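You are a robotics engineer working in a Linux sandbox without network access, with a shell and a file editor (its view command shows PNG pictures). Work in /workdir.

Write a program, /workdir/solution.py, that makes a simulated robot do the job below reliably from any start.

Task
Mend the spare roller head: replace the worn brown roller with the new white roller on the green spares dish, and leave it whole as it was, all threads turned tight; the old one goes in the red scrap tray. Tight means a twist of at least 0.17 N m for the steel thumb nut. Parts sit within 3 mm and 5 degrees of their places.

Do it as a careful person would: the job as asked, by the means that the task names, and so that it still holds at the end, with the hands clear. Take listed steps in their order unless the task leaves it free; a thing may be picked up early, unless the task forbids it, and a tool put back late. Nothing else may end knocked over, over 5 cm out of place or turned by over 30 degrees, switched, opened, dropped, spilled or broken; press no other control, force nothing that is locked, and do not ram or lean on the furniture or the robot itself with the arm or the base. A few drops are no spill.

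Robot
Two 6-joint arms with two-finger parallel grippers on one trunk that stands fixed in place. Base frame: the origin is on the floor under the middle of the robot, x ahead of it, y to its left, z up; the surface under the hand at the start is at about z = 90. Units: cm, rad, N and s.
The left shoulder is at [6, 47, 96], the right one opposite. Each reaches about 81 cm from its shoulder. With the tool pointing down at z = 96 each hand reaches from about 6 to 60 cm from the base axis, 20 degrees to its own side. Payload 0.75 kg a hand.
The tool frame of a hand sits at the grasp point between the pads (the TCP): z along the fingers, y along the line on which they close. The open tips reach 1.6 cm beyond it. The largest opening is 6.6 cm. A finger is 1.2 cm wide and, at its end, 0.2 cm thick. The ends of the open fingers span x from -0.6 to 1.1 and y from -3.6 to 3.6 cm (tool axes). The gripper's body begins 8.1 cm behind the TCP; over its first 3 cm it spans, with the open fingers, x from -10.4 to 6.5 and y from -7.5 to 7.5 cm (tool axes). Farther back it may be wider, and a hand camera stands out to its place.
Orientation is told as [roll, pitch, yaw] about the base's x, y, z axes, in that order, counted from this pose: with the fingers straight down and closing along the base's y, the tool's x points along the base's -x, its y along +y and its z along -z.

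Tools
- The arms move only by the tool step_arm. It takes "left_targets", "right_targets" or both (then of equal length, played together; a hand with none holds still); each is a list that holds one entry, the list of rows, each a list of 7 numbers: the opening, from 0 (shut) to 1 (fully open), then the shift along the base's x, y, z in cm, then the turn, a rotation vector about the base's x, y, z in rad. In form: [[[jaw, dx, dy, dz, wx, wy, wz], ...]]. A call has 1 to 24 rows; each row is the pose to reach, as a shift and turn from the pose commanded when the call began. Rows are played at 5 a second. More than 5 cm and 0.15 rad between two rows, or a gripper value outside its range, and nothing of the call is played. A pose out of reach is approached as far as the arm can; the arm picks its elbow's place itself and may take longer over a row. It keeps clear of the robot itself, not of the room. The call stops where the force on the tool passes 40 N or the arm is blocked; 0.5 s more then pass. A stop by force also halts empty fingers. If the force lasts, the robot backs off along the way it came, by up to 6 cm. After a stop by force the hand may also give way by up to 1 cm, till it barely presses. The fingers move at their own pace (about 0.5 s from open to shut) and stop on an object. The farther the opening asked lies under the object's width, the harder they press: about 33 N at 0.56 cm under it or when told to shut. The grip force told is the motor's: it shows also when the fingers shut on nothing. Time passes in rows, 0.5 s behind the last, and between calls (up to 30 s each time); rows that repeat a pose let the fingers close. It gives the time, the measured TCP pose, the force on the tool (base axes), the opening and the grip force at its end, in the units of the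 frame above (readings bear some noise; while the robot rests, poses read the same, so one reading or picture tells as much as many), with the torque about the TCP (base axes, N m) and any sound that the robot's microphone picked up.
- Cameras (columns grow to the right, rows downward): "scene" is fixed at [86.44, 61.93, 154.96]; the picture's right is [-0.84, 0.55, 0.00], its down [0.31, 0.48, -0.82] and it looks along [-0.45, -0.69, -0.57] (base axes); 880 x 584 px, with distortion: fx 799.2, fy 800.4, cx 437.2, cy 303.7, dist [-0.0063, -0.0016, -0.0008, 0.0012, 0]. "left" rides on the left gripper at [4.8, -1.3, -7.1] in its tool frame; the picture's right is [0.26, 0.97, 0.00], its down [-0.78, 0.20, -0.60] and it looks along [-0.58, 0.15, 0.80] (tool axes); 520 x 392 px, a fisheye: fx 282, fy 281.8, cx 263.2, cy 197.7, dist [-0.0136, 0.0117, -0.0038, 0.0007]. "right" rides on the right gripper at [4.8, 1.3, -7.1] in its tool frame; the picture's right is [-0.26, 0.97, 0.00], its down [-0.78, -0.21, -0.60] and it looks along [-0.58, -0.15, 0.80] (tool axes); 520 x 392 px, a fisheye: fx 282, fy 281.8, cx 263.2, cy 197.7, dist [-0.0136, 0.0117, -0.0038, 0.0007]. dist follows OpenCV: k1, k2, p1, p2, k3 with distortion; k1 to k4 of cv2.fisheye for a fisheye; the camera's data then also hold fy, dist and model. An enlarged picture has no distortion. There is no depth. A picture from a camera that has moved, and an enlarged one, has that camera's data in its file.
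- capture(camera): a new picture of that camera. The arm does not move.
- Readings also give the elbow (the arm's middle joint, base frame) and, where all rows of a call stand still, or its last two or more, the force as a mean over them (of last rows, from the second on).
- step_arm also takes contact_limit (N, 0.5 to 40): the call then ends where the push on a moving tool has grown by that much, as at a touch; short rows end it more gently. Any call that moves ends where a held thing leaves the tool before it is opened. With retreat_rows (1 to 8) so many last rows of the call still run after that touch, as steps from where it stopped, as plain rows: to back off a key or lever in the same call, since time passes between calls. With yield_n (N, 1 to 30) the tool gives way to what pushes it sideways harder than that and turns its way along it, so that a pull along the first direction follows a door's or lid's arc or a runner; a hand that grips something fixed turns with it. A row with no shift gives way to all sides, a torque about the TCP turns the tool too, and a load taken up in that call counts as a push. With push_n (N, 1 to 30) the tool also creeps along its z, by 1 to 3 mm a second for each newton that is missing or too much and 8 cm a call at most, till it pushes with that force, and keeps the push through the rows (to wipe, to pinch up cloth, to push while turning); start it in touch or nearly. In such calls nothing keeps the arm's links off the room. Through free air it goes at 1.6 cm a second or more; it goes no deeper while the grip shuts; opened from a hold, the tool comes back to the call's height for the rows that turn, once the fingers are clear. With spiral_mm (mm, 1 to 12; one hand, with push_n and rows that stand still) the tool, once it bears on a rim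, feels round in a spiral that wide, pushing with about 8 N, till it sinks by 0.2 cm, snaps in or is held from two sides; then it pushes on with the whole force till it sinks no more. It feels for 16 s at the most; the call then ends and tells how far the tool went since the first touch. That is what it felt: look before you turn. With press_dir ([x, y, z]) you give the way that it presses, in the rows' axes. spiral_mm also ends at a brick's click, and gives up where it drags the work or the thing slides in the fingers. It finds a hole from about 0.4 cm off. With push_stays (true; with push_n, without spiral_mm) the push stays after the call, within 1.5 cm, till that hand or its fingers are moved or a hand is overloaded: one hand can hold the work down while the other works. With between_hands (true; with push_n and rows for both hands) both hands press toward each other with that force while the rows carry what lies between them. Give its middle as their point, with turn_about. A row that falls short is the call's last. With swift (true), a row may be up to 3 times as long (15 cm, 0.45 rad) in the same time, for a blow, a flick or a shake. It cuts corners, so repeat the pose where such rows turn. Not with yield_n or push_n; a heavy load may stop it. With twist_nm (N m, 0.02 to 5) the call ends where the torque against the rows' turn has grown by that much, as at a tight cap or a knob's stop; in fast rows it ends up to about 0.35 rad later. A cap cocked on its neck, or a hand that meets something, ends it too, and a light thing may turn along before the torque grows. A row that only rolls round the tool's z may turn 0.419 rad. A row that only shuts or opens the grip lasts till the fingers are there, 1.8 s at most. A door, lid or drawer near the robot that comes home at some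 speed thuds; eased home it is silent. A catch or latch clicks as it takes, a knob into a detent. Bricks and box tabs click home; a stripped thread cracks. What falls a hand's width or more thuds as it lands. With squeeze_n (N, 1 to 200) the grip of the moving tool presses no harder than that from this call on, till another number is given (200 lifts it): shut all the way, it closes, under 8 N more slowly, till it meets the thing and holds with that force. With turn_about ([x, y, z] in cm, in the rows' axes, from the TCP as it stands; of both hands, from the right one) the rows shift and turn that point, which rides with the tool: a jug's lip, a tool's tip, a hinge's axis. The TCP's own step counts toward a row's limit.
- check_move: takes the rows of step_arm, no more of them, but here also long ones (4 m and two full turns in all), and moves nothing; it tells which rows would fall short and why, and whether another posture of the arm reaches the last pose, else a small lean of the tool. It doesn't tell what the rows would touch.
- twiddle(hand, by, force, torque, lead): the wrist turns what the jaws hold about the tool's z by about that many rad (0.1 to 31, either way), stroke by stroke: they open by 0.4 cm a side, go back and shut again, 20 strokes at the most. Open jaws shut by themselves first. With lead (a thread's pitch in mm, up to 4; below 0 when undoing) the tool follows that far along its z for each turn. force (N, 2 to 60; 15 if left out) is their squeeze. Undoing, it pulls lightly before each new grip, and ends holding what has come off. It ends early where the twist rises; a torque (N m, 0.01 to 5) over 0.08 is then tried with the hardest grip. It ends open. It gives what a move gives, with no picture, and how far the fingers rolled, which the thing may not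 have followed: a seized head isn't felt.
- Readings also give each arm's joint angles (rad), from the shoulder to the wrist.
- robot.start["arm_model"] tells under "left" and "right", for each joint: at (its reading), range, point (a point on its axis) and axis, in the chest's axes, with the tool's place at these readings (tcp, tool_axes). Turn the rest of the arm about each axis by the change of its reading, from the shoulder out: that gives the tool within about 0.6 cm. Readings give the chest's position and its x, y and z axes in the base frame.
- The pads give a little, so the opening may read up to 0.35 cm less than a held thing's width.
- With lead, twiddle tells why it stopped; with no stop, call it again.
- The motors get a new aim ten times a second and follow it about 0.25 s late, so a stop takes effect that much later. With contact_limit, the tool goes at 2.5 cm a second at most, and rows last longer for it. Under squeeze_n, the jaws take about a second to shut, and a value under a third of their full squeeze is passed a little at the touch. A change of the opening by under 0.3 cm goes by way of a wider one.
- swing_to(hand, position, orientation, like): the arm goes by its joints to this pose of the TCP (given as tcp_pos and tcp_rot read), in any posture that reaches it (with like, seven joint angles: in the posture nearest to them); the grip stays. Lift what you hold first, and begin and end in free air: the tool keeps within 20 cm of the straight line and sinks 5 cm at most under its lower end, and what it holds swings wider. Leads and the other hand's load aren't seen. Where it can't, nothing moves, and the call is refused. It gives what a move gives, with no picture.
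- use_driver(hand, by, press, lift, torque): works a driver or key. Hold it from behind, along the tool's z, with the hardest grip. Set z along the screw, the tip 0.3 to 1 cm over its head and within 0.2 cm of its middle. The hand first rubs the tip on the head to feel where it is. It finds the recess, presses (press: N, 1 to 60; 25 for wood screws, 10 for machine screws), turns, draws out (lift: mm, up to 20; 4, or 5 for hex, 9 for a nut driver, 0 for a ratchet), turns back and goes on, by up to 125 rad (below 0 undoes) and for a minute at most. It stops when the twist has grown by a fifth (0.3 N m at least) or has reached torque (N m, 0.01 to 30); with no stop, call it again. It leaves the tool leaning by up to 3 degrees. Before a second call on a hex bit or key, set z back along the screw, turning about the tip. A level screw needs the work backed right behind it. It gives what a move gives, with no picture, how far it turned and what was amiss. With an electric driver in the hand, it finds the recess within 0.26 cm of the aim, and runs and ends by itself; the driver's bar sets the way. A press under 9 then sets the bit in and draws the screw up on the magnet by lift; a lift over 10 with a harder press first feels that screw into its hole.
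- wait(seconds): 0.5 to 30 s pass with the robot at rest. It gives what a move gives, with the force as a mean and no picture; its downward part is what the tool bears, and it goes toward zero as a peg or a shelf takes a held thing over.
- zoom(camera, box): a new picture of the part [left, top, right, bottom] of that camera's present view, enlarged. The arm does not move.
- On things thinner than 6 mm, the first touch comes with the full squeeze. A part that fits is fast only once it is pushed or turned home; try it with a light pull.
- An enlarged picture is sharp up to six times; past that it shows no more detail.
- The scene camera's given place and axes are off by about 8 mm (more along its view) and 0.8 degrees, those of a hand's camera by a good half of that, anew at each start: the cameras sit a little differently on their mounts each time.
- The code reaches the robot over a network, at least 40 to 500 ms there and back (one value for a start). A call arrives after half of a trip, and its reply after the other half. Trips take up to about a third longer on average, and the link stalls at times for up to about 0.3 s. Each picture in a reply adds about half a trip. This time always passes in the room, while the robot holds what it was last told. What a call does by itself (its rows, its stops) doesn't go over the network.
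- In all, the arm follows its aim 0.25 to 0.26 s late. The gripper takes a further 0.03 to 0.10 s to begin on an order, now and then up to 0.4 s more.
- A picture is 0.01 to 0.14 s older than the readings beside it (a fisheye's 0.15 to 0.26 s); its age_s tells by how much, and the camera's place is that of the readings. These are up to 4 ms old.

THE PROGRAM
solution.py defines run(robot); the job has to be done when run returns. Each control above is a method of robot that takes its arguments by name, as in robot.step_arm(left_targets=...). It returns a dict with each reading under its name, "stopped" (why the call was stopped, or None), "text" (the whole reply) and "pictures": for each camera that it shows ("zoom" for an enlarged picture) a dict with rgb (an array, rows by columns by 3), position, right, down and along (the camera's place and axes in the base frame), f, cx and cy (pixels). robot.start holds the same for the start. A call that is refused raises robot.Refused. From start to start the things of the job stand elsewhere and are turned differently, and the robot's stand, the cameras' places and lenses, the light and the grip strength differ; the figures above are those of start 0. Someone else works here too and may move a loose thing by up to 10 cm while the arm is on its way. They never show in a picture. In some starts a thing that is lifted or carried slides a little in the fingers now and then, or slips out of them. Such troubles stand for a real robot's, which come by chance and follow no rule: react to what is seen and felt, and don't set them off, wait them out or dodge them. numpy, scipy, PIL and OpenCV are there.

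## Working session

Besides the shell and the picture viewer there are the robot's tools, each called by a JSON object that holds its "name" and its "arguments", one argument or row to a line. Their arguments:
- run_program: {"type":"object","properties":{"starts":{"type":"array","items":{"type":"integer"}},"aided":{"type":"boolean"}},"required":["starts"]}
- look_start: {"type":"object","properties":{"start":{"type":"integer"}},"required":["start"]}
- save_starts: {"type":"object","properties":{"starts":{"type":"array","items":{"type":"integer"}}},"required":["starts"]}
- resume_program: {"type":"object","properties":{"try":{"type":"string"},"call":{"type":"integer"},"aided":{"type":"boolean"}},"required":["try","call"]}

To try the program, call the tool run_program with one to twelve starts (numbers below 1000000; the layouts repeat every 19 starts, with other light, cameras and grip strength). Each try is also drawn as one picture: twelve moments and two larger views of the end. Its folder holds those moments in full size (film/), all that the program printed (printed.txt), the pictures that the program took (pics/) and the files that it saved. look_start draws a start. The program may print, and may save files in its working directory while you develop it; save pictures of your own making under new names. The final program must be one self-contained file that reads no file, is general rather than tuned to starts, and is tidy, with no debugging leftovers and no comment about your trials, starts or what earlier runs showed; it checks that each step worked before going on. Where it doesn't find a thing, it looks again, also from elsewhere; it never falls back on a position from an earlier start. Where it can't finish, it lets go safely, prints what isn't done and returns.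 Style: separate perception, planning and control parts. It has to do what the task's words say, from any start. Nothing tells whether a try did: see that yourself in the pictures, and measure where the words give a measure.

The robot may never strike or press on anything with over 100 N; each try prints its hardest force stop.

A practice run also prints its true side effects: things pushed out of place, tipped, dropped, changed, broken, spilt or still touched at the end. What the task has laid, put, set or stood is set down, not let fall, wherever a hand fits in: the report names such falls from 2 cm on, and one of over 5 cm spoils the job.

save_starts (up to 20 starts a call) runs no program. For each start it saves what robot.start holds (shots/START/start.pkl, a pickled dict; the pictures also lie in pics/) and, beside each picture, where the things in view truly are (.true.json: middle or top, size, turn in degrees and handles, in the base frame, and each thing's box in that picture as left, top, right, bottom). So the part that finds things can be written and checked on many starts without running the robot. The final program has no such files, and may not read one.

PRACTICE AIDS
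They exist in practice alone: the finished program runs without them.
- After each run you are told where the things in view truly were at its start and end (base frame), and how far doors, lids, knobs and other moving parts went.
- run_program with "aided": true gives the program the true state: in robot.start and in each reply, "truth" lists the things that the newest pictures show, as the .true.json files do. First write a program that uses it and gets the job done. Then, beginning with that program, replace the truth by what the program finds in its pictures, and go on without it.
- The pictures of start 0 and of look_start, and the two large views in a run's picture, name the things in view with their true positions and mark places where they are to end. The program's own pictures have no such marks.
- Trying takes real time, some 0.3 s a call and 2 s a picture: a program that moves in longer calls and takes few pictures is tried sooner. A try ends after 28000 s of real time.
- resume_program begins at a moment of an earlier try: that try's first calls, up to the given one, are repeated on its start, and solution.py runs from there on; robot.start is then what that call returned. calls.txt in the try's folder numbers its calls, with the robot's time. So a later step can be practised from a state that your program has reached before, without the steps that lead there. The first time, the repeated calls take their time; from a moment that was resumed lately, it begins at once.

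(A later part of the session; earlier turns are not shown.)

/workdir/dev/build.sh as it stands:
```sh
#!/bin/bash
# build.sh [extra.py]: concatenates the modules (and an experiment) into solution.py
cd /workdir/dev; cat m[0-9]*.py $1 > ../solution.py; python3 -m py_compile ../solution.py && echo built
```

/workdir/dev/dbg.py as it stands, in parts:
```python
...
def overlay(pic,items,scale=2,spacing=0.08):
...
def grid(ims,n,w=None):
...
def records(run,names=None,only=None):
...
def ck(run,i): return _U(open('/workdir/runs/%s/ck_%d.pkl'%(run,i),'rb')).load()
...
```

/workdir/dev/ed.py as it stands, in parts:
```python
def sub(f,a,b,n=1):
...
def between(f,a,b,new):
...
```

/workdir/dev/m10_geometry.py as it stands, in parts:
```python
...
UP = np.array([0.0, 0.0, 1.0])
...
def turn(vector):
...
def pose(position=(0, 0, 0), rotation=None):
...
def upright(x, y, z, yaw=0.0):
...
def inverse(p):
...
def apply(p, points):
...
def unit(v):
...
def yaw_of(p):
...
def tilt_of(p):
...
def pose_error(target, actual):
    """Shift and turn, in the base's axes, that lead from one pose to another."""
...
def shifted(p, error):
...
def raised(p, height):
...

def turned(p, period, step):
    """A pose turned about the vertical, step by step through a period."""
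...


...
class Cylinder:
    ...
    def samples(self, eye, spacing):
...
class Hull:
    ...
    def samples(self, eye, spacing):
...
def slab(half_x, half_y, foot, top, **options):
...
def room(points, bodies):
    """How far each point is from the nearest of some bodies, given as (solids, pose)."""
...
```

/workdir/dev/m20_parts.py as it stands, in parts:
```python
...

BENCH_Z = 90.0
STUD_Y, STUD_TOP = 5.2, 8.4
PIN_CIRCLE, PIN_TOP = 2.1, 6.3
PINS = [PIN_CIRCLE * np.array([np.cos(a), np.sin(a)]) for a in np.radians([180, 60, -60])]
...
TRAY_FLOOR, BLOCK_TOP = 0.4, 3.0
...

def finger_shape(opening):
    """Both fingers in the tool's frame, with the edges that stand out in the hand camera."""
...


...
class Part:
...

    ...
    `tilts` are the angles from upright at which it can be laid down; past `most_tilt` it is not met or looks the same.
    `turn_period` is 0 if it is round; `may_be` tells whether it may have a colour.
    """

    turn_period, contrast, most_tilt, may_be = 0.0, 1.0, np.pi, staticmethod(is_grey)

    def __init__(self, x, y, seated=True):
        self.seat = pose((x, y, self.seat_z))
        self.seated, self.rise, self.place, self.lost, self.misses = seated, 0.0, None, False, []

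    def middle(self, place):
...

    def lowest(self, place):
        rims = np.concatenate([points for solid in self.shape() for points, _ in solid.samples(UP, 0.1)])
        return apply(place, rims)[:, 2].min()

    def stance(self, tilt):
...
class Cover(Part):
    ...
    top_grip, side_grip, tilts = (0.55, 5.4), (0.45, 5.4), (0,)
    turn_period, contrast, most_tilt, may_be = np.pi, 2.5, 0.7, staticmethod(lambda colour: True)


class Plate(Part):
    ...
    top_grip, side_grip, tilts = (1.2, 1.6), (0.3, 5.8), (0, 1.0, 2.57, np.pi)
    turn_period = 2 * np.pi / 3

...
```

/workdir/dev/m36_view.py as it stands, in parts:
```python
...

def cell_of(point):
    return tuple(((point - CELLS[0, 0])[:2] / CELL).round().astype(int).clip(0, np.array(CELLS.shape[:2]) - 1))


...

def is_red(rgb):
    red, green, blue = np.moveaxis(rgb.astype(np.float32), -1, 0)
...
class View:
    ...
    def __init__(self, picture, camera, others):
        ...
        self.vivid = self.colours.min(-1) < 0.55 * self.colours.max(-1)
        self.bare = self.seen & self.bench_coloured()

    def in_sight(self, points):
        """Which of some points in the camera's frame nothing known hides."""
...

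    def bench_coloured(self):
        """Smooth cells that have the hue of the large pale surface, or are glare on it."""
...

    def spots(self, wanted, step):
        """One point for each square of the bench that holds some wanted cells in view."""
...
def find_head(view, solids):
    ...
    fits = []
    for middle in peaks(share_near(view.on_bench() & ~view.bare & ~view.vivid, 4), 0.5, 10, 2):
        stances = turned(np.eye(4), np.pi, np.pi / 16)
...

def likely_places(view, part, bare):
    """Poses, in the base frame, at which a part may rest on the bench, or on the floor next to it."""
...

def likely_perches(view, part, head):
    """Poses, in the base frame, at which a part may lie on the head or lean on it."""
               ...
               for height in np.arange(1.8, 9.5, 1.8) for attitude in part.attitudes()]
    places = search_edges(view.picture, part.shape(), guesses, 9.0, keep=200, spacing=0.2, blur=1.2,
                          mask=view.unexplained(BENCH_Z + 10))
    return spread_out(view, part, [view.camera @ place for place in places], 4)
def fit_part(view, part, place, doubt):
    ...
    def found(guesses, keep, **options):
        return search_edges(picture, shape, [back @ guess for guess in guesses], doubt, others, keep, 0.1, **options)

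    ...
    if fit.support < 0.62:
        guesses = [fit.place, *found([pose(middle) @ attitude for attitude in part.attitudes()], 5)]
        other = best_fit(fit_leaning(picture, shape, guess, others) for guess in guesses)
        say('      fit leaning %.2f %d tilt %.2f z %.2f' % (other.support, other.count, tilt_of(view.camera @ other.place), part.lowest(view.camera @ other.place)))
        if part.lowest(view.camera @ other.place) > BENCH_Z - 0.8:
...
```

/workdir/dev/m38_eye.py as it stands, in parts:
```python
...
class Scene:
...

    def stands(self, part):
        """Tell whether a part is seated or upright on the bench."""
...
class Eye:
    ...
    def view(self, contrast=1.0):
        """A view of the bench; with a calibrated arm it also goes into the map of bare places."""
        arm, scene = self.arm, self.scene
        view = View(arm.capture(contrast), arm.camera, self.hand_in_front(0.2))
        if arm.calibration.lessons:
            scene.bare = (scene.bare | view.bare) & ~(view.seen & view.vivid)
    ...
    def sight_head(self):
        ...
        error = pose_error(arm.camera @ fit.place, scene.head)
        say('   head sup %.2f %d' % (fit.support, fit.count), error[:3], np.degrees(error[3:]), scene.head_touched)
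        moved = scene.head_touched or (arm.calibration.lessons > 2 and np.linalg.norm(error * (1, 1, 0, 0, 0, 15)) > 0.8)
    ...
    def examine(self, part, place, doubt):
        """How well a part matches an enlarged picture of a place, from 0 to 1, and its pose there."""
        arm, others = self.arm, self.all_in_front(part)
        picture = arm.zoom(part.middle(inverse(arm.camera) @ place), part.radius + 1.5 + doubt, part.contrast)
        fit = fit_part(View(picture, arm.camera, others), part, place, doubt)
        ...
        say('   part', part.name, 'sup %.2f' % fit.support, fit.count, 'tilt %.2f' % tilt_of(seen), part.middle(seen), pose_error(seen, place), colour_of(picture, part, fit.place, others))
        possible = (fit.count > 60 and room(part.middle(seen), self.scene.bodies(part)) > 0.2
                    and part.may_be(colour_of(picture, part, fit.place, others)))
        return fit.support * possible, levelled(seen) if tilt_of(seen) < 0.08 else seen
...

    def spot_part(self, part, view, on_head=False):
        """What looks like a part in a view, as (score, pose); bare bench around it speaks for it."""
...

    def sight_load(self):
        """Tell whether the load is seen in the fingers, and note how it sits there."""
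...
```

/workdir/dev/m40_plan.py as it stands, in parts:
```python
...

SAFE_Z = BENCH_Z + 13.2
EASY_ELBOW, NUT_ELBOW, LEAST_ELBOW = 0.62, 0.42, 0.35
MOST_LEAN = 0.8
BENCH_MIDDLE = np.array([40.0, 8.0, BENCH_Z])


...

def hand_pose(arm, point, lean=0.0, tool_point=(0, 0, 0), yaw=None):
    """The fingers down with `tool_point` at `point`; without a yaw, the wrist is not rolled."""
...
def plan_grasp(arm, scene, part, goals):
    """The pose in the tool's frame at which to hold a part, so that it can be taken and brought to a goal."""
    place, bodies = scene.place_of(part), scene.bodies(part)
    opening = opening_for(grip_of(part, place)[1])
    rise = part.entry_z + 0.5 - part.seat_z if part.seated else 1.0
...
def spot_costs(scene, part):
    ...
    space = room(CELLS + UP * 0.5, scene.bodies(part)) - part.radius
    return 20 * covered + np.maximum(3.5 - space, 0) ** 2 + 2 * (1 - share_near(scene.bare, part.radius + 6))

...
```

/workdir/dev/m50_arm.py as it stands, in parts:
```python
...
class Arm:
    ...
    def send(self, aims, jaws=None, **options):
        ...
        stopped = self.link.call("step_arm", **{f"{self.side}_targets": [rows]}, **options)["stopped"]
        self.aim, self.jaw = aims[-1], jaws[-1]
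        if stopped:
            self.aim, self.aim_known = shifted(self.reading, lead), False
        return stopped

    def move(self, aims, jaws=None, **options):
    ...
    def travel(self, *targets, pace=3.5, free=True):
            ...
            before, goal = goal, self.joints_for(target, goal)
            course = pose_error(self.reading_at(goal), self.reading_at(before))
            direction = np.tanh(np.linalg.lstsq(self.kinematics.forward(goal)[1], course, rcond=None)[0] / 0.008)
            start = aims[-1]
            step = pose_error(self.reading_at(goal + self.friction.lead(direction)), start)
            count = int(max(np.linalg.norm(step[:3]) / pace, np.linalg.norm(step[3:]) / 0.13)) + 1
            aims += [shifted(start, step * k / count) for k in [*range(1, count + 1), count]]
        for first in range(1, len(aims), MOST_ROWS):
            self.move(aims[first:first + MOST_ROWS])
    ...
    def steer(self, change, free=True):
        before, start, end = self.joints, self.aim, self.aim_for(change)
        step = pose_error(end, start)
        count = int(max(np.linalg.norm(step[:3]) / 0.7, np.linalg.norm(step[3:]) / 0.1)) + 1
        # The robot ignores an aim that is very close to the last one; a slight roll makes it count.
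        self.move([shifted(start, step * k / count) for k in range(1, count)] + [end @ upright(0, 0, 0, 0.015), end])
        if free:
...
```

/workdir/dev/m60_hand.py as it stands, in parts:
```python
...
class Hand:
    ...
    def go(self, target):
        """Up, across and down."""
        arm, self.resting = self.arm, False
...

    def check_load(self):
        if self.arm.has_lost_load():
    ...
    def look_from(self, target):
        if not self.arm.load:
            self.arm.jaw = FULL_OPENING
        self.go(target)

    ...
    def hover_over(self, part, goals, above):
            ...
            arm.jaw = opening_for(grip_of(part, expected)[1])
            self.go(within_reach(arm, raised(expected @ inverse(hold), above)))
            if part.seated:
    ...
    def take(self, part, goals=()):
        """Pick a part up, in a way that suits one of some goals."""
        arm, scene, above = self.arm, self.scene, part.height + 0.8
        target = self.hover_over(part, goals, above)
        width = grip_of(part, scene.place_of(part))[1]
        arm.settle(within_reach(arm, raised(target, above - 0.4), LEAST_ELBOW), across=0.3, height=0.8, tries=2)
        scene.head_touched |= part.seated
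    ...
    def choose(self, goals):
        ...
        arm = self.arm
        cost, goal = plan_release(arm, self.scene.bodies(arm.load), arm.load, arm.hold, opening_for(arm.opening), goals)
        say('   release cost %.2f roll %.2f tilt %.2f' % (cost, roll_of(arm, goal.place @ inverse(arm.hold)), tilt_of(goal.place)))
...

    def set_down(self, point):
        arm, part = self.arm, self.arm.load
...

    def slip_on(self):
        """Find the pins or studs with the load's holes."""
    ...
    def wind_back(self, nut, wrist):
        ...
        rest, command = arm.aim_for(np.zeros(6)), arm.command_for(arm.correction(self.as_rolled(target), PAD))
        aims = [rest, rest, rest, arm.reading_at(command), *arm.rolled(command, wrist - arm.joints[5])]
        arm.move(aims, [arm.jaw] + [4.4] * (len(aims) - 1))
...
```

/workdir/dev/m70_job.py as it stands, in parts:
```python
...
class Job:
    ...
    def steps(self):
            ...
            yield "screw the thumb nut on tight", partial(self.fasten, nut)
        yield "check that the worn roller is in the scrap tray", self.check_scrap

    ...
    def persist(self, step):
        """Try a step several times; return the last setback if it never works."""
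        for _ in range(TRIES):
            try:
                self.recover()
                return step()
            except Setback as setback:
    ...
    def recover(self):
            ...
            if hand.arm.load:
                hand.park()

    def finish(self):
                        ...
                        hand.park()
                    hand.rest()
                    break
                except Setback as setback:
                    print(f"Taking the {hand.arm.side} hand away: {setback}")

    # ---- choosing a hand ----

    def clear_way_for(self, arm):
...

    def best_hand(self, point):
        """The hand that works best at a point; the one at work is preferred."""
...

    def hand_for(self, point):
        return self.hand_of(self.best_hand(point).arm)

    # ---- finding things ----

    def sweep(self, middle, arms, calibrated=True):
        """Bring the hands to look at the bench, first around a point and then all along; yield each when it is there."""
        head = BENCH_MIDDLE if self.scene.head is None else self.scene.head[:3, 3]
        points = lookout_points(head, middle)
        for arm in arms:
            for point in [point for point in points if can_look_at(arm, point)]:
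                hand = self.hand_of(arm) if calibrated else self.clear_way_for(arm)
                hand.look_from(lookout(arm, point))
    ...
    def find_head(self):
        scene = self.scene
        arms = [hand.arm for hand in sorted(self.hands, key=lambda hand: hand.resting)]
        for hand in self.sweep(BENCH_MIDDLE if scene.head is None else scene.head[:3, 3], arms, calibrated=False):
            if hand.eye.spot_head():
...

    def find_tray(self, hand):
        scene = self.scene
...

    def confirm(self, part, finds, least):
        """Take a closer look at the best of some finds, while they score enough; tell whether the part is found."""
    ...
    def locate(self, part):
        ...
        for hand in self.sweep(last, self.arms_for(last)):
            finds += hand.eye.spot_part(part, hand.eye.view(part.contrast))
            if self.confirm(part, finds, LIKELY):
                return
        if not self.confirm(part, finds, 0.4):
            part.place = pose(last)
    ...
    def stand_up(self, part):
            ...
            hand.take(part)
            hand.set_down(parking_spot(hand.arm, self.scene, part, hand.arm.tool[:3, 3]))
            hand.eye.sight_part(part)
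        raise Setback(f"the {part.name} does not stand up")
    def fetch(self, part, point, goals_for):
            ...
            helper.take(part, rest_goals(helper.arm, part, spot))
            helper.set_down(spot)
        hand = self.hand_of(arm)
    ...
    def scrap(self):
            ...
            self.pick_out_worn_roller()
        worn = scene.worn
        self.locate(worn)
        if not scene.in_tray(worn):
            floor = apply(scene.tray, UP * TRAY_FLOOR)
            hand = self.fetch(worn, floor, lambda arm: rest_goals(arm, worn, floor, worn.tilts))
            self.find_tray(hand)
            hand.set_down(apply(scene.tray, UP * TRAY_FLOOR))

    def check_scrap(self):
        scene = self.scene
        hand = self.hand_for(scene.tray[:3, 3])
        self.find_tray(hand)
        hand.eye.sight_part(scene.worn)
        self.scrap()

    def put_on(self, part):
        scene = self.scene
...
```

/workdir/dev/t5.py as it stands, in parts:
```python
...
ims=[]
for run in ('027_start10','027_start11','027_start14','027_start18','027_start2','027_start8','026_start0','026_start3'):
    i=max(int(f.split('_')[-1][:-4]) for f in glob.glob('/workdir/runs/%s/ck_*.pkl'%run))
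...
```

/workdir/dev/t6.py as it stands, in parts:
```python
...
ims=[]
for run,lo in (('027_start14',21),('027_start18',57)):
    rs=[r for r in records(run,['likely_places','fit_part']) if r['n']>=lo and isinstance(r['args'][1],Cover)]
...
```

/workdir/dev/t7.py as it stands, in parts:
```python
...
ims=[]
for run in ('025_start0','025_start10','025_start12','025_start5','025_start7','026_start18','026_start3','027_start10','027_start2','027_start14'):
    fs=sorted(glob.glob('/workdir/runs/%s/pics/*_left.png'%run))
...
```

View /workdir/v/a.png

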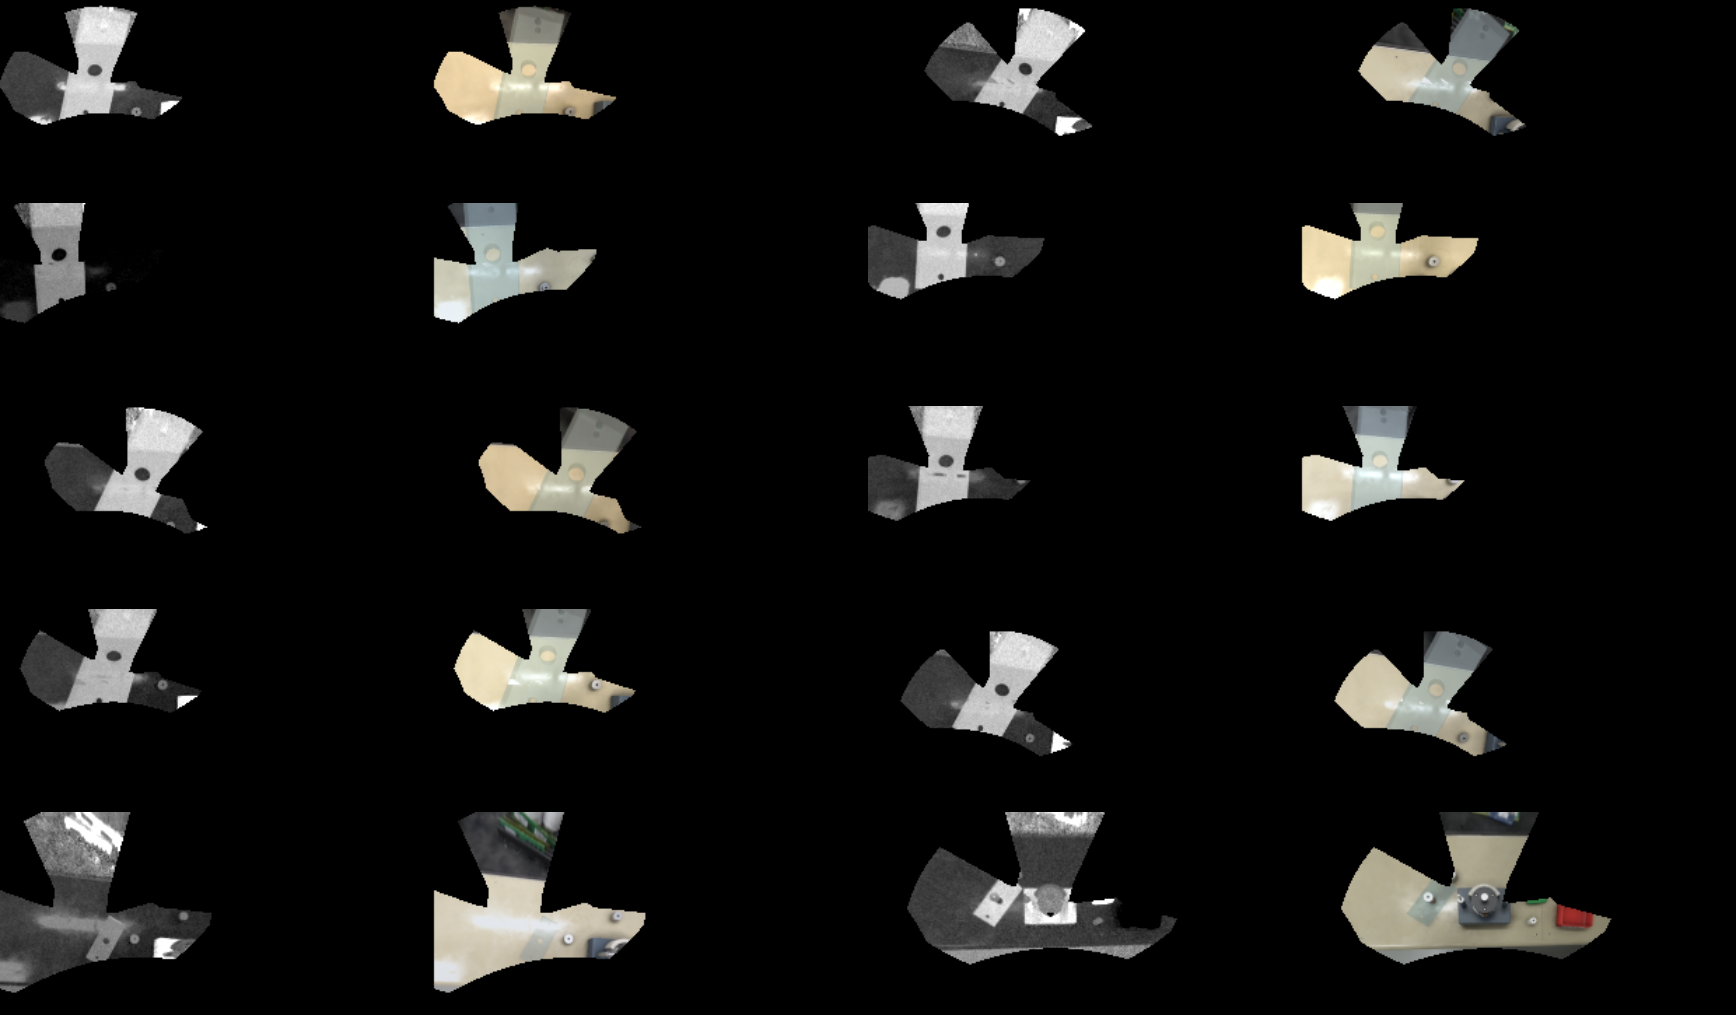

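```bash
cd /workdir/dev && mkdir -p old3 && cp m[0-9]*.py old3/ && cat ed.py && cat > e1.py <<'E'
from ed import *
# ---- geometry
sub('m10_geometry.py','''def turned(p, period, step):''','''def course(start, end, pace, swivel=0.125):
    """Poses of the tool in a straight line, `pace` and `swivel` apart at most: its z swings, and it rolls about that."""
    axis = np.cross(start[:3, 2], end[:3, 2])
    swing = unit(axis) * np.arctan2(np.linalg.norm(axis), start[:3, 2] @ end[:3, 2])
    shift, roll = (end - start)[:3, 3], yaw_of((turn(swing) @ start[:3, :3]).T @ end[:3, :3])
    count = int(max(np.linalg.norm(shift) / pace, np.linalg.norm([*swing, roll]) / swivel)) + 1
    return [pose(start[:3, 3] + share * shift, turn(share * swing) @ start[:3, :3] @ turn(share * roll * UP))
            for share in np.arange(1, count + 1) / count]


def turned(p, period, step):''')
# ---- parts
sub('m20_parts.py','''    def lowest(self, place):
        rims = np.concatenate([points for solid in self.shape() for points, _ in solid.samples(UP, 0.1)])
        return apply(place, rims)[:, 2].min()
''','''    def outline(self, place):
        return apply(place, self.rims)

    def lowest(self, place):
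        return self.outline(place)[:, 2].min()
''')
sub('m20_parts.py','''        self.seat = pose((x, y, self.seat_z))
''','''        self.seat = pose((x, y, self.seat_z))
        self.rims = np.concatenate([points for solid in self.shape() for points, _ in solid.samples(UP, 0.1)])
''')
sub('m20_parts.py','''    turn_period, contrast, most_tilt, may_be = np.pi, 2.5, 0.7, staticmethod(lambda colour: True)''','''    turn_period, contrast, most_tilt = np.pi, 2.5, 0.9''')
sub('m20_parts.py','''def finger_shape(opening):''','''def side_wall(head):
    """The hood's side wall with its socket, beyond the right end of the head, as (solids, pose)."""
    return [slab(30, 20, 0, 80)], pose((head[0] + 39, head[1] - 64, BENCH_Z))


def finger_shape(opening):''')
# ---- view
sub('m36_view.py','''def cell_of(point):
    return tuple(((point - CELLS[0, 0])[:2] / CELL).round().astype(int).clip(0, np.array(CELLS.shape[:2]) - 1))
''','''def cell_of(points):
    return tuple(((points - CELLS[0, 0])[..., :2] / CELL).round().astype(int).clip(0, np.array(CELLS.shape[:2]) - 1).T)
''')
sub('m36_view.py','''def is_red(rgb):''','''def surrounded_by(mask, margin):
    """The cells within a margin of a mask's convex hull."""
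    inside = np.zeros(mask.shape, np.uint8)
    if mask.any():
        cv2.fillConvexPoly(inside, cv2.convexHull(cv2.findNonZero(mask.astype(np.uint8))), 1)
    return share_near(inside, margin) > 0.001


def largest_patch(mask):
    labels = cv2.connectedComponents(mask.astype(np.uint8))[1]
    return mask & (labels == np.bincount(labels[mask], minlength=1).argmax())


def is_red(rgb):''')
between('m36_view.py','''        self.bare = self.seen & self.bench_coloured()''','''    def in_sight''','''        self.bare, self.tinted = (self.seen & cells for cells in self.bench_colours())

''')
between('m36_view.py','''    def bench_coloured(self):''','''    def spots(self''','''    def bench_colours(self):
        """Smooth cells with the hue of the large pale surface or glare on it; and those a little darker and bluer."""
        tones = np.log(self.colours.astype(np.float32) + 8)
        smooth = cv2.morphologyEx(tones, cv2.MORPH_GRADIENT, np.ones((3, 3))).max(-1) < 0.15
        pale = tones[self.seen & smooth & ~self.vivid & (self.colours.max(-1) > 120)]
        if len(pale) < 100:
            return False, False
        warmth = pale[:, 0] - pale[:, 2]
        change = tones - np.median(pale[warmth >= np.median(warmth)], axis=0)
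        bare = ((np.ptp(change, axis=-1) < 0.1) & (change.min(-1) > -0.5)) | (change.min(-1) > -0.04)
        red, green, blue = np.moveaxis(change, -1, 0)
        return smooth & bare, smooth & (-0.5 < red) & (red < -0.02) & (blue > red + 0.09) & (green > red + 0.025)

''')
sub('m36_view.py','''    for middle in peaks(share_near(view.on_bench() & ~view.bare & ~view.vivid, 4), 0.5, 10, 2):''','''    bench = view.seen & surrounded_by(share_near(view.bare, 2.0) > 0.9, 2.4)
    for middle in peaks(share_near(bench & ~view.bare & ~view.vivid, 4), 0.5, 10, 2):''')
between('m36_view.py','''def likely_places(view, part, bare):''','''def likely_perches''','''def likely_places(view, part, bench):
    """Poses, in the base frame, at which a part may rest on the bench."""
    back, shape, mask = inverse(view.camera), part.shape(), view.unexplained(BENCH_Z + part.height)
    stances = [stance for tilt in part.tilts for stance in part.stances(tilt)]
    found = view.scan(shape, stances, bench, 5.0, 200, spacing=0.15, blur=0.9, mask=mask)
    rough = spread_out(view, part, [place for place in found if bench[cell_of(part.middle(place))]], 15)
    fits = [fit_resting(view.picture, shape, back @ place, back[:3, 2], view.others) for place in rough]
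    fits = [fit for fit in fits if fit.support > 0.4 and part.may_be(colour_of(view.picture, part, fit.place, view.others))]
    return spread_out(view, part, [view.camera @ fit.place for fit in sorted(fits, key=lambda fit: -fit.merit)], 3)


def tinted_places(view, bench):
    """Rough poses, in the base frame, of the clear cover: oblong patches that tint the bench."""
    tinted, places = view.tinted & (share_near(bench, 3.5) > 0.999), []
    tinted[tinted] = view.in_sight(apply(inverse(view.camera), CELLS[tinted]))
    tinted &= share_near(tinted, 0.8) > 0.6
    for middle in peaks(share_near(tinted, 3.0), 0.2, 10, 2):
        points = CELLS[tinted & (distance_to(middle) < 10)]
        across = np.linalg.eigh(np.cov(points[:, :2].T))[1][:, 0]
        places.append(upright(*points.mean(0), np.arctan2(across[1], across[0])))
    return places


''')
sub('m36_view.py','''9.0, keep=200, spacing=0.2, blur=1.2,
                          mask=''','''9.0, keep=200, spacing=2 * part.grain, blur=1.2,
                          mask=''')
sub('m36_view.py','''        return search_edges(picture, shape, [back @ guess for guess in guesses], doubt, others, keep, 0.1, **options)''','''        return search_edges(picture, shape, [back @ g for g in guesses], doubt, others, keep, part.grain, **options)''')
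sub('m36_view.py','''        guesses = [fit.place, *found([pose(middle) @ attitude for attitude in part.attitudes()], 5)]
        other = best_fit(fit_leaning(picture, shape, guess, others) for guess in guesses)
''','''        leaning = [pose(middle) @ attitude for attitude in part.attitudes()]
        guesses = found([raised(guess, max(BENCH_Z - part.lowest(guess), 0)) for guess in leaning], 6)
        other = best_fit(fit_leaning(picture, shape, guess, others) for guess in [fit.place, *guesses])
''')
sub('m20_parts.py','''    `turn_period` is 0 if it is round; `may_be` tells whether it may have a colour.
    """

    turn_period, contrast, most_tilt, may_be = 0.0, 1.0, np.pi, staticmethod(is_grey)
''','''    `turn_period` is 0 if it is round; `may_be` tells whether it may have a colour; searches sample it by `grain`.
    """

    turn_period, contrast, grain, most_tilt, may_be = 0.0, 1.0, 0.1, np.pi, staticmethod(is_grey)
''')
sub('m20_parts.py','''    turn_period, contrast, most_tilt = np.pi, 2.5, 0.9''','''    turn_period, contrast, grain, most_tilt = np.pi, 2.5, 0.3, 0.9''')
sub('m20_parts.py','''    turn_period = 2 * np.pi / 3''','''    turn_period, grain = 2 * np.pi / 3, 0.13''')
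# ---- eye
sub('m38_eye.py','''    def stands(self, part):''','''    def obstacles(self, without=None):
        return self.bodies(without) + [side_wall(self.head[:3, 3])]

    def bench(self):
        """The cells of the bench as far as it has been seen, and a little beyond."""
        return surrounded_by(largest_patch(share_near(self.bare, 1.0) > 0.95), 3.0)

    def stands(self, part):''')
sub('m38_eye.py','''        possible = (fit.count > 60 and room(part.middle(seen), self.scene.bodies(part)) > 0.2
                    and part.may_be(colour_of(picture, part, fit.place, others)))''','''        middle = part.middle(seen)
        possible = (fit.count > 50 * part.radius + 20 and room(middle, scene.bodies(part)) > 0.2
                    and scene.bench()[cell_of(middle)] and part.may_be(colour_of(picture, part, fit.place, others)))''')
sub('m38_eye.py','''        arm, others = self.arm, self.all_in_front(part)
''','''        arm, scene, others = self.arm, self.scene, self.all_in_front(part)
''')
between('m38_eye.py','''    def spot_part(self''','''    def sight_load''','''    def suspects(self, part, view, on_head):
        """Where a part may be in a view, as (pose, how far off that may be)."""
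        scene, view.others = self.scene, self.all_in_front(part)
        if isinstance(part, Cover):
            yield from ((place, 3.0) for place in tinted_places(view, scene.bench()))
        else:
            yield from ((place, 0.8) for place in likely_places(view, part, scene.bench())
                        if room(part.middle(place), scene.bodies(part)) > 0)
        if on_head:
            yield from ((place, 0.8) for place in likely_perches(view, part, scene.head)
                        if room(part.middle(place), scene.bodies(part)) > 0)

    def spot_part(self, part, view, on_head=False):
        """What looks like a part in a view, as (score, pose); bare bench around it speaks for it."""
        finds, around = [], share_near(self.scene.bare, part.radius + 4)
        for place, doubt in self.suspects(part, view, on_head):
            support, seen = self.examine(part, place, doubt)
            if support > 0.45:
                finds.append((support + 0.2 * min(around[cell_of(part.middle(seen))], 0.5), seen))
            if support > 0.7:
                break
        return finds

    def sight_tray(self):
        """Tell whether the tray is seen, and note where."""
        tray = find_tray(self.view())
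        if tray is not None:
            self.scene.tray = tray
        return tray is not None

    def share_of(self, point, radius, test):
        """The share of what is seen of the bench around a point that passes a test of a view's cells."""
        view = self.view()
        near = view.seen & (distance_to(point) < radius)
        say('   share', near.sum(), test(view)[near].sum())
        return test(view)[near].sum() / max(near.sum(), 1)

''')
E
python3 e1.py && grep -n "^def \|^class " m36_view.py
```

```text
def sub(f,a,b,n=1):
    s=open(f).read()
    assert s.count(a)>=1,(f,a)
    assert n==0 or s.count(a)==n,(f,a,s.count(a))
    open(f,'w').write(s.replace(a,b))
def between(f,a,b,new):
    s=open(f).read(); i=s.index(a); j=s.index(b,i) if b else len(s)
    open(f,'w').write(s[:i]+new+s[j:])
11:def share_near(mask, radius, inner=0.0):
19:def cell_of(points):
23:def distance_to(point):
27:def peaks(score, least, apart, most):
36:def surrounded_by(mask, margin):
44:def largest_patch(mask):
49:def is_red(rgb):
54:class View:
118:def find_head(view, solids):
132:def find_tray(view):
147:def spread_out(view, part, places, most):
157:def likely_places(view, part, bench):
168:def tinted_places(view, bench):
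180:def likely_perches(view, part, head):
190:def fit_part(view, part, place, doubt):
```

```bash
cd /workdir/dev && cat > e2.py <<'E'
from ed import *
between('m38_eye.py','''    def share_of(self''','''    def sight_load''','''    def vivid_share(self, point, radius):
        """How much of what is seen around a point has a strong colour, as the tray and the dish have."""
        view = self.view()
        near = view.seen & (distance_to(point) < radius)
        say('   vivid', near.sum(), view.vivid[near].sum())
        return view.vivid[near].sum() / max(near.sum(), 1)

''')
sub('m36_view.py','''def share_near(mask, radius, inner=0.0):
    """For each cell, the share of the cells in a ring around it that the mask holds."""
    steps = np.arange(-int(radius / CELL), int(radius / CELL) + 1) * CELL
    distance = np.hypot(steps, steps[:, None])
    kernel = ((distance >= inner) & (distance <= radius)).astype(np.float32)
''','''def share_near(mask, radius):
    """For each cell, the share of the cells around it that the mask holds."""
    steps = np.arange(-int(radius / CELL), int(radius / CELL) + 1) * CELL
    kernel = (np.hypot(steps, steps[:, None]) <= radius).astype(np.float32)
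''')
# ---- plan
sub('m40_plan.py','''def hand_pose(arm''','''def drawn_back(tool, height):
    """A pose of the tool drawn up, square to the line on which the fingers close."""
    return pose(height * unit(UP - tool[2, 1] * tool[:3, 1])) @ tool


def off_wall(tool, site):
    """A pose of the tool, moved towards the robot until the hand is clear of the side wall."""
    while room(apply(tool, hand_outline(FULL_OPENING)), [side_wall(site)]).min() < 3:
        tool = pose((-1, 0, 0)) @ tool
    return tool


def high_route(arm, target):
    """Poses that lead a hand up, across above all things, and down to a target."""
    route = [overhead(arm, arm.tool)] if arm.tool[2, 3] < SAFE_Z - 0.5 else []
    if abs(roll_of(arm, target) - arm.joints[5]) > 2.8:
        route.append(overhead(arm, hand_pose(arm, (arm.tool + target)[:3, 3] / 2)))
    return route + ([overhead(arm, target)] if target[2, 3] < SAFE_Z - 0.3 else []) + [target]


def relief(scene):
    """For each cell, the height above which a hand and its load pass safely."""
    heights = BENCH_Z + np.where(share_near(scene.bare, 2.0) > 0.97, CARRY_HEIGHT, 4.3)
    for part in scene.lying_about():
        near = distance_to(part.middle(part.place)) < part.radius + 2.5
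        heights[near] = np.maximum(heights[near], part.outline(part.place)[:, 2].max() + 1.8)
    heights[room(CELLS + UP, [(head_shape()[:1], scene.head)]) < 2.0] = BENCH_Z + 10.4
    return heights


def low_route(arm, scene, target):
    """Poses that lead a hand with its load straight to a target, no higher than the things on the way ask for."""
    outline, floor = np.concatenate([hand_outline(arm.opening), arm.load.outline(arm.hold)]), relief(scene)
    steps = [arm.tool, *course(arm.tool, raised(target, (arm.tool - target)[2, 3]), 1.0)]
    rises = np.array([(floor[cell_of(points)] - points[:, 2]).max() for points in (apply(s, outline) for s in steps)])
    index = np.arange(len(steps))
    rises = (rises - 2.0 * np.maximum(abs(index - index[:, None]) - 1, 0)).max(1)
    corners = cv2.approxPolyDP(np.c_[index, rises].astype(np.float32), 0.3, False)[:, 0]
    say('   low route', corners.round(1).tolist())
    return [within_reach(arm, raised(steps[int(k)], rise), 0.5) for k, rise in corners] + [target]


def hand_pose(arm''')
sub('m40_plan.py','''SAFE_Z = BENCH_Z + 13.2
''','''SAFE_Z, CARRY_HEIGHT = BENCH_Z + 13.2, 2.0
''')
sub('m40_plan.py','''scene.place_of(part), scene.bodies(part)
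    opening''','''scene.place_of(part), scene.obstacles(part)
    opening''')
sub('m40_plan.py','''    return 20 * covered + np.maximum(3.5 - space, 0) ** 2 + 2 * (1 - share_near(scene.bare, part.radius + 6))''','''    cramped = np.maximum(3.5 - space, 0) ** 2 + 2 * (1 - share_near(scene.bare, part.radius + 6))
    return 20 * covered + cramped + 20 * ~scene.bench()''')
# ---- arm
sub('m50_arm.py','''        self.aim, self.jaw = aims[-1], jaws[-1]
        if stopped:''','''        self.aim, self.jaw = aims[-1], jaws[-1]
        behind = pose_error(self.aim, self.reading)
        if not stopped and (np.linalg.norm(behind[:3]) > 5 or np.linalg.norm(behind[3:]) > 0.3):
            stopped = "held up short of its aim"
        if stopped:''')
sub('m50_arm.py','''            start = aims[-1]
            step = pose_error(self.reading_at(goal + self.friction.lead(direction)), start)
            count = int(max(np.linalg.norm(step[:3]) / pace, np.linalg.norm(step[3:]) / 0.13)) + 1
            aims += [shifted(start, step * k / count) for k in [*range(1, count + 1), count]]
''','''            end = self.reading_at(goal + self.friction.lead(direction))
            aims += [*course(aims[-1], end, pace), end]
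''')
sub('m50_arm.py','''            course = pose_error(self.reading_at(goal), self.reading_at(before))
            direction = np.tanh(np.linalg.lstsq(self.kinematics.forward(goal)[1], course, rcond=None)[0] / 0.008)''','''            way = pose_error(self.reading_at(goal), self.reading_at(before))
            direction = np.tanh(np.linalg.lstsq(self.kinematics.forward(goal)[1], way, rcond=None)[0] / 0.008)''')
sub('m50_arm.py','''        before, start, end = self.joints, self.aim, self.aim_for(change)
        step = pose_error(end, start)
        count = int(max(np.linalg.norm(step[:3]) / 0.7, np.linalg.norm(step[3:]) / 0.1)) + 1
''','''        before, end = self.joints, self.aim_for(change)
''')
sub('m50_arm.py','''[shifted(start, step * k / count) for k in range(1, count)] + [end''','''course(self.aim, end, 0.7, 0.1)[:-1] + [end''')
# ---- hand
between('m60_hand.py','''        """Up, across and down."""''','''    def check_load''','''        """Go to a pose without touching anything; a load is carried low."""
        arm, scene, self.resting = self.arm, self.scene, False
        if not arm.aim_known:
            if arm.tool[2, 3] < SAFE_Z:
                arm.travel(overhead(arm, arm.tool), pace=1.5, free=False)
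            arm.swing(arm.aim)
        error = pose_error(target, arm.tool)
        if np.linalg.norm(error[:2]) < 1.5 and np.linalg.norm(error[3:]) < 0.5:
            arm.travel(target)
        elif arm.load and not scene.head_lost and abs(roll_of(arm, target) - arm.joints[5]) < 2.8:
            arm.travel(*low_route(arm, scene, target), pace=2.5)
        else:
            arm.travel(*high_route(arm, target))
        self.check_load()

''')
sub('m60_hand.py','''            self.arm.jaw = FULL_OPENING
        self.go(target)''','''            self.arm.jaw = FULL_OPENING
        self.go(off_wall(target, self.scene.site()))''')
sub('m38_eye.py','''    def obstacles(self, without=None):
        return self.bodies(without) + [side_wall(self.head[:3, 3])]
''','''    def site(self):
        return BENCH_MIDDLE if self.head is None else self.head[:3, 3]

    def obstacles(self, without=None):
        return self.bodies(without) + [side_wall(self.site())]
''')
sub('m40_plan.py','''BENCH_MIDDLE = np.array([40.0, 8.0, BENCH_Z])
''','')
sub('m20_parts.py','''BENCH_Z = 90.0
''','''BENCH_Z = 90.0
BENCH_MIDDLE = np.array([40.0, 8.0, BENCH_Z])
''')
sub('m60_hand.py','''raised(expected @ inverse(hold), above)''','''drawn_back(expected @ inverse(hold), above)''')
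sub('m60_hand.py','''raised(target, above - 0.4)''','''drawn_back(target, above - 0.4)''')
sub('m60_hand.py','''scene, above = self.arm, self.scene, part.height + 0.8
''','''scene = self.arm, self.scene
        above = part.height + 0.8 + part.radius / 3 * (not scene.stands(part))
''')
sub('m60_hand.py','''plan_release(arm, self.scene.bodies(arm.load), arm.load, arm.hold, opening_for(arm.opening), goals)''','''plan_release(arm, self.scene.obstacles(arm.load), arm.load, arm.hold, opening_for(arm.opening), goals)''')
between('m60_hand.py','''    def set_down(self''','''    def slip_on''','''    def bring_over(self, point, height):
        """Carry the load to some height above a point; return the pose that it is to have on that point."""
        place = self.choose(rest_goals(self.arm, self.arm.load, point, self.arm.load.tilts))
        self.go(self.tool_for(place, height))
        return place

    def set_down(self, place):
        arm, part = self.arm, self.arm.load
        self.eye.sight_load()
        arm.travel(self.tool_for(place, 0.3), pace=0.8)
        self.bear_down()
        say('   down', pose_error(self.load_place(), place))
        if self.load_place()[2, 3] > place[2, 3] + 0.7:
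            self.scene.bare &= distance_to(place[:3, 3]) > 2
            raise Setback(f"something is under the {part.name}")
        self.let_go()

    def park(self, spot=None):
        """Put the load down on a free place of the bench: the one given, or one nearby."""
        arm, part = self.arm, self.arm.load
        spot = parking_spot(arm, self.scene, part, arm.tool[:3, 3]) if spot is None else spot
        place = self.bring_over(spot, CARRY_HEIGHT)
        if self.eye.vivid_share(spot, part.radius + 1.0) > 0.2:
            raise Setback(f"the place for the {part.name} is taken")
        self.set_down(place)

    def put_in_tray(self):
        floor = apply(self.scene.tray, UP * TRAY_FLOOR)
        place = self.bring_over(floor, 3.6)
        if self.eye.vivid_share(floor, 3.0) < 0.75:
            raise Setback("the scrap tray is not where it was")
        self.set_down(place)

''')
sub('m60_hand.py','''        aims = [rest, rest, rest, arm.reading_at(command), *arm.rolled(command, wrist - arm.joints[5])]''','''        aims = [rest] * 3 + course(rest, arm.reading_at(command), 2.0) + arm.rolled(command, wrist - arm.joints[5])''')
# ---- job
sub('m70_job.py','''        for _ in range(TRIES):
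            try:
                self.recover()
                return step()''','''        for attempt in range(TRIES):
            try:
                self.recover()
                if attempt and attempt % 2 == 0:
                    self.clear_way_for(None)
                return step()''')
sub('m70_job.py','''                hand.rest()
        return self.hands[self.arms.index(arm)]

    def hand_of(self, arm):
        """An arm's hand, ready to work, with the other one out of its way."""
        hand = self.clear_way_for(arm)
        if not arm.calibration.lessons:''','''                hand.rest()

    def hand_of(self, arm, calibrated=True):
        """An arm's hand, ready to work, with the other one out of its way."""
        self.clear_way_for(arm)
        hand = self.hands[self.arms.index(arm)]
        if calibrated and not arm.calibration.lessons:''')
sub('m70_job.py','''        head = BENCH_MIDDLE if self.scene.head is None else self.scene.head[:3, 3]
        points = lookout_points(head, middle)''','''        points = lookout_points(self.scene.site(), middle)''')
sub('m70_job.py','''self.hand_of(arm) if calibrated else self.clear_way_for(arm)''','''self.hand_of(arm, calibrated)''')
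sub('m70_job.py','''self.sweep(BENCH_MIDDLE if scene.head is None else scene.head[:3, 3], arms''','''self.sweep(scene.site(), arms''')
between('m70_job.py','''    def find_tray(self, hand):''','''    def confirm''','''    def find_tray(self):
        """Look at the tray anew; return the hand that sees it."""
        last = self.scene.tray[:3, 3]
        for hand in self.sweep(last, self.arms_for(last)):
            if hand.eye.sight_tray():
                return hand
        raise Setback("the scrap tray is nowhere to be seen")

''')
sub('m70_job.py','''            hand.set_down(parking_spot(hand.arm, self.scene, part, hand.arm.tool[:3, 3]))
''','''            hand.park()
''')
sub('m70_job.py','''            helper.set_down(spot)''','''            helper.park(spot)''')
between('m70_job.py','''        worn = scene.worn
''','''    def put_on''','''        worn = scene.worn
        self.find_tray()
        self.locate(worn)
        if not scene.in_tray(worn):
            floor = apply(scene.tray, UP * TRAY_FLOOR)
            self.fetch(worn, floor, lambda arm: rest_goals(arm, worn, floor, worn.tilts)).put_in_tray()

    def check_scrap(self):
        scene = self.scene
        if not (self.find_tray().eye.sight_part(scene.worn) and scene.in_tray(scene.worn)):
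            self.scrap()
            raise Setback("the worn roller was not seen in the scrap tray")

''')
sub('m70_job.py','''            finds += hand.eye.spot_part(part, hand.eye.view(part.contrast))
            if self.confirm(part, finds, LIKELY):
                return
        if not self''','''            finds += hand.eye.spot_part(part, hand.eye.view(part.contrast))
            if self.confirm(part, finds, LIKELY):
                return
        if not self''')
E
python3 e2.py && ./build.sh "" && grep -n "set_down\|scene.head\[:3, 3\]" m[0-9]*.py
```

```text
built
m60_hand.py:75:        side = self.scene.head[:3, 3] * (1, 0, 1) + (2, 0.55 * arm.shoulder[1], 0)
m60_hand.py:188:    def set_down(self, place):
m60_hand.py:206:        self.set_down(place)
m60_hand.py:213:        self.set_down(place)
m70_job.py:129:        for count, hand in enumerate(self.sweep(scene.head[:3, 3], self.arms_for(scene.head[:3, 3]))):
m70_job.py:170:        if np.linalg.norm((last - scene.head[:3, 3])[:2]) < 10:
m70_job.py:172:                hand = self.hand_for(scene.head[:3, 3])
m70_job.py:223:        hand = self.hand_for(self.scene.head[:3, 3])
```

```bash
cd /workdir/dev && cat > e3.py <<'E'
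from ed import *
between('m70_job.py','''        worn = scene.worn
''','''    def put_on''','''        worn, hand = scene.worn, self.find_tray()
        if scene.in_tray(worn):
            hand.eye.sight_part(worn)
        self.locate(worn)
        if not scene.in_tray(worn):
            floor = apply(scene.tray, UP * TRAY_FLOOR)
            self.fetch(worn, floor, lambda arm: rest_goals(arm, worn, floor, worn.tilts)).put_in_tray()

''')
sub('m70_job.py','self.check_scrap','self.scrap')
between('m70_job.py','''    def sweep(self''','''    def find_head''','''    def sweep(self, middle, calibrated=True):
        """Bring the hands to look at the bench, first around a point and then all along; yield each when it is there."""
        points = lookout_points(self.scene.site(), middle)
        for hand in sorted(self.hands, key=lambda hand: (not can_look_at(hand.arm, points[0]), hand.resting)):
            for point in [point for point in points if can_look_at(hand.arm, point)]:
                self.hand_of(hand.arm, calibrated).look_from(lookout(hand.arm, point))
                yield hand
            points = [point for point in points if not can_look_at(hand.arm, point)]

''')
sub('m70_job.py','''        arms = [hand.arm for hand in sorted(self.hands, key=lambda hand: hand.resting)]
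        for hand in self.sweep(scene.site(), arms, calibrated=False):''','''        for hand in self.sweep(scene.site(), calibrated=False):''')
sub('m70_job.py','self.sweep(scene.head[:3, 3], self.arms_for(scene.head[:3, 3]))','self.sweep(scene.site())')
sub('m70_job.py','''        last = self.scene.tray[:3, 3]
        for hand in self.sweep(last, self.arms_for(last)):''','''        for hand in self.sweep(self.scene.tray[:3, 3]):''')
sub('m70_job.py','self.sweep(last, self.arms_for(last))','self.sweep(last)')
between('m70_job.py','''    def best_hand''','''    # ---- finding''','''    def hand_for(self, point):
        """The hand that works best at a point; the one at work is preferred."""
        return self.hand_of(min(self.hands, key=lambda hand: effort(hand.arm, point) + 0.15 * hand.resting).arm)

''')
sub('m70_job.py','scene.head[:3, 3]','scene.site()',0)
sub('m70_job.py','''            hand.park()
            hand.eye.sight_part(part)
''','''            hand.park()
''')
sub('m60_hand.py','''            raise Setback(f"something is under the {part.name}")
        self.let_go()
''','''            raise Setback(f"something is under the {part.name}")
        self.let_go()
        if not self.eye.sight_part(part):
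            raise Setback(f"the {part.name} did not stay where it was put")
''')
E
python3 e3.py && ./build.sh "" && cat > t8.py <<'E'
exec(open('dbg.py').read())
import time
Part.__setstate__=lambda s,d:(s.__dict__.update(d),s.__dict__.update(rims=np.concatenate([p for so in s.shape() for p,_ in so.samples(UP,0.1)])))[0]
ims=[]
for run,i in (('027_start14',3),('027_start18',8),('027_start2',3),('027_start10',3),('027_start11',3),('027_start8',2)):
    sc=ck(run,i).scene; bench=sc.bench(); out=[]
    for r in records(run,['likely_places']):
        v=r['args'][0]; tr=[t for t in r['truth'][1] if 'cover' in t['name']]
        c=np.array(tr[0]['centre']) if tr else np.zeros(3)
        ps=tinted_places(v,bench)
        vis=bool(v.picture.contains(v.picture.project(apply(inverse(v.camera),c)),20)) and c[2]<95
        out.append('%d%s%s'%(r['n'],'*' if vis else '',[round(float(np.linalg.norm((p[:3,3]-c)[:2])),1) for p in ps]))
        if ps and vis and isinstance(r['args'][1],Cover) and len(ims)<12 and r['n'] in (17,21,26,34,108,51,62,70,75,85,92):
            t=time.time(); f=fit_part(v,sc.cover,ps[0],3.0); s=v.camera@f.place
            print(run,r['n'],'sup %.2f'%f.support,f.count,sc.cover.middle(s)-c,'tilt %.0f'%np.degrees(tilt_of(s)),tr[0]['tilt'],'%.1fs'%(time.time()-t))
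            ims.append(overlay(v.picture,[(cover_shape(),f.place,v.others),(cover_shape(),inverse(v.camera)@ps[0],v.others)],2))
    print(run,' '.join(out).replace(', ',','))
cv2.imwrite('/workdir/v/a.png',grid(ims,4,480))
E
python3 t8.py
```

```text
built
027_start14 17 sup 0.63 922 [-0.199 -0.447  0.2  ] tilt 13 15 5.5s
027_start14 21 sup 0.68 1044 [-0.328 -0.4    0.063] tilt 10 28 5.2s
027_start14 26 sup 0.55 739 [-0.197 -0.476 -0.469] tilt 0 28 4.2s
027_start14 34 sup 0.75 869 [-0.659 -0.634  0.36 ] tilt 32 28 4.0s
027_start14 62 sup 0.56 739 [-0.177 -0.498 -0.564] tilt 0 28 4.3s
027_start14 108 sup 0.25 686 [ 3.298 -0.521 -1.245] tilt 0 28 4.0s
027_start14 4[] 17*[1.6] 21*[0.6,1.9] 26*[1.2] 31*[3.3] 34*[0.3,1.5] 39[5.0] 41[3.4] 47[] 52[] 56[] 60[] 62*[1.2] 67[4.9] 69*[2.7] 73*[0.6,1.6] 78[3.6] 83[] 88[] 92[] 96*[1.0,1.9] 108*[4.3] 116*[2.0] 121*[0.6,1.0] 126[3.1] 131*[0.9,1.2] 135[] 140*[3.4] 143[] 146[4.8] 148[]
027_start18 51 sup 0.50 849 [ 2.299 -4.135  3.669] tilt 51 37 4.3s
027_start18 62 sup 0.34 569 [-0.212 -0.521 -1.758] tilt 0 37 4.4s
027_start18 70 sup 0.52 943 [-0.062 -0.454  0.027] tilt 38 37 5.0s
027_start18 75 sup 0.31 511 [-0.485 -0.749 -1.413] tilt 0 37 5.1s
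027_start18 85 sup 0.56 999 [-0.035 -0.372 -0.199] tilt 38 37 4.4s
027_start18 4[] 8[] 51*[2.8] 62*[1.3] 70*[1.0] 75*[1.4] 81*[1.1] 85*[0.2,2.9] 87*[4.2] 92*[] 95[] 98[2.1] 100[] 104*[1.3] 109*[0.9] 114*[] 119*[1.5] 124[] 126*[0.4,2.7] 128[] 129*[] 133[1.6] 135*[4.7] 140*[3.1] 145*[1.1] 150*[1.5] 155[] 157*[0.2,2.7] 159[] 161*[] 164[2.1] 166*[]
027_start2 4[] 10[] 19*[0.8] 39*[2.2,1.3] 50*[5.1]
027_start10 4[] 30[] 63[] 75[] 85[] 90[] 98[]
027_start11 4[] 14[10.6]
027_start8 4[] 14[] 16[] 22[] 24[] 27[] 30[] 32[] 35[] 40[] 42[] 46[] 50[] 56[] 61[] 66[] 68[] 71[] 76[] 78[] 82[8.9,9.1] 87[] 92[] 94[]
```

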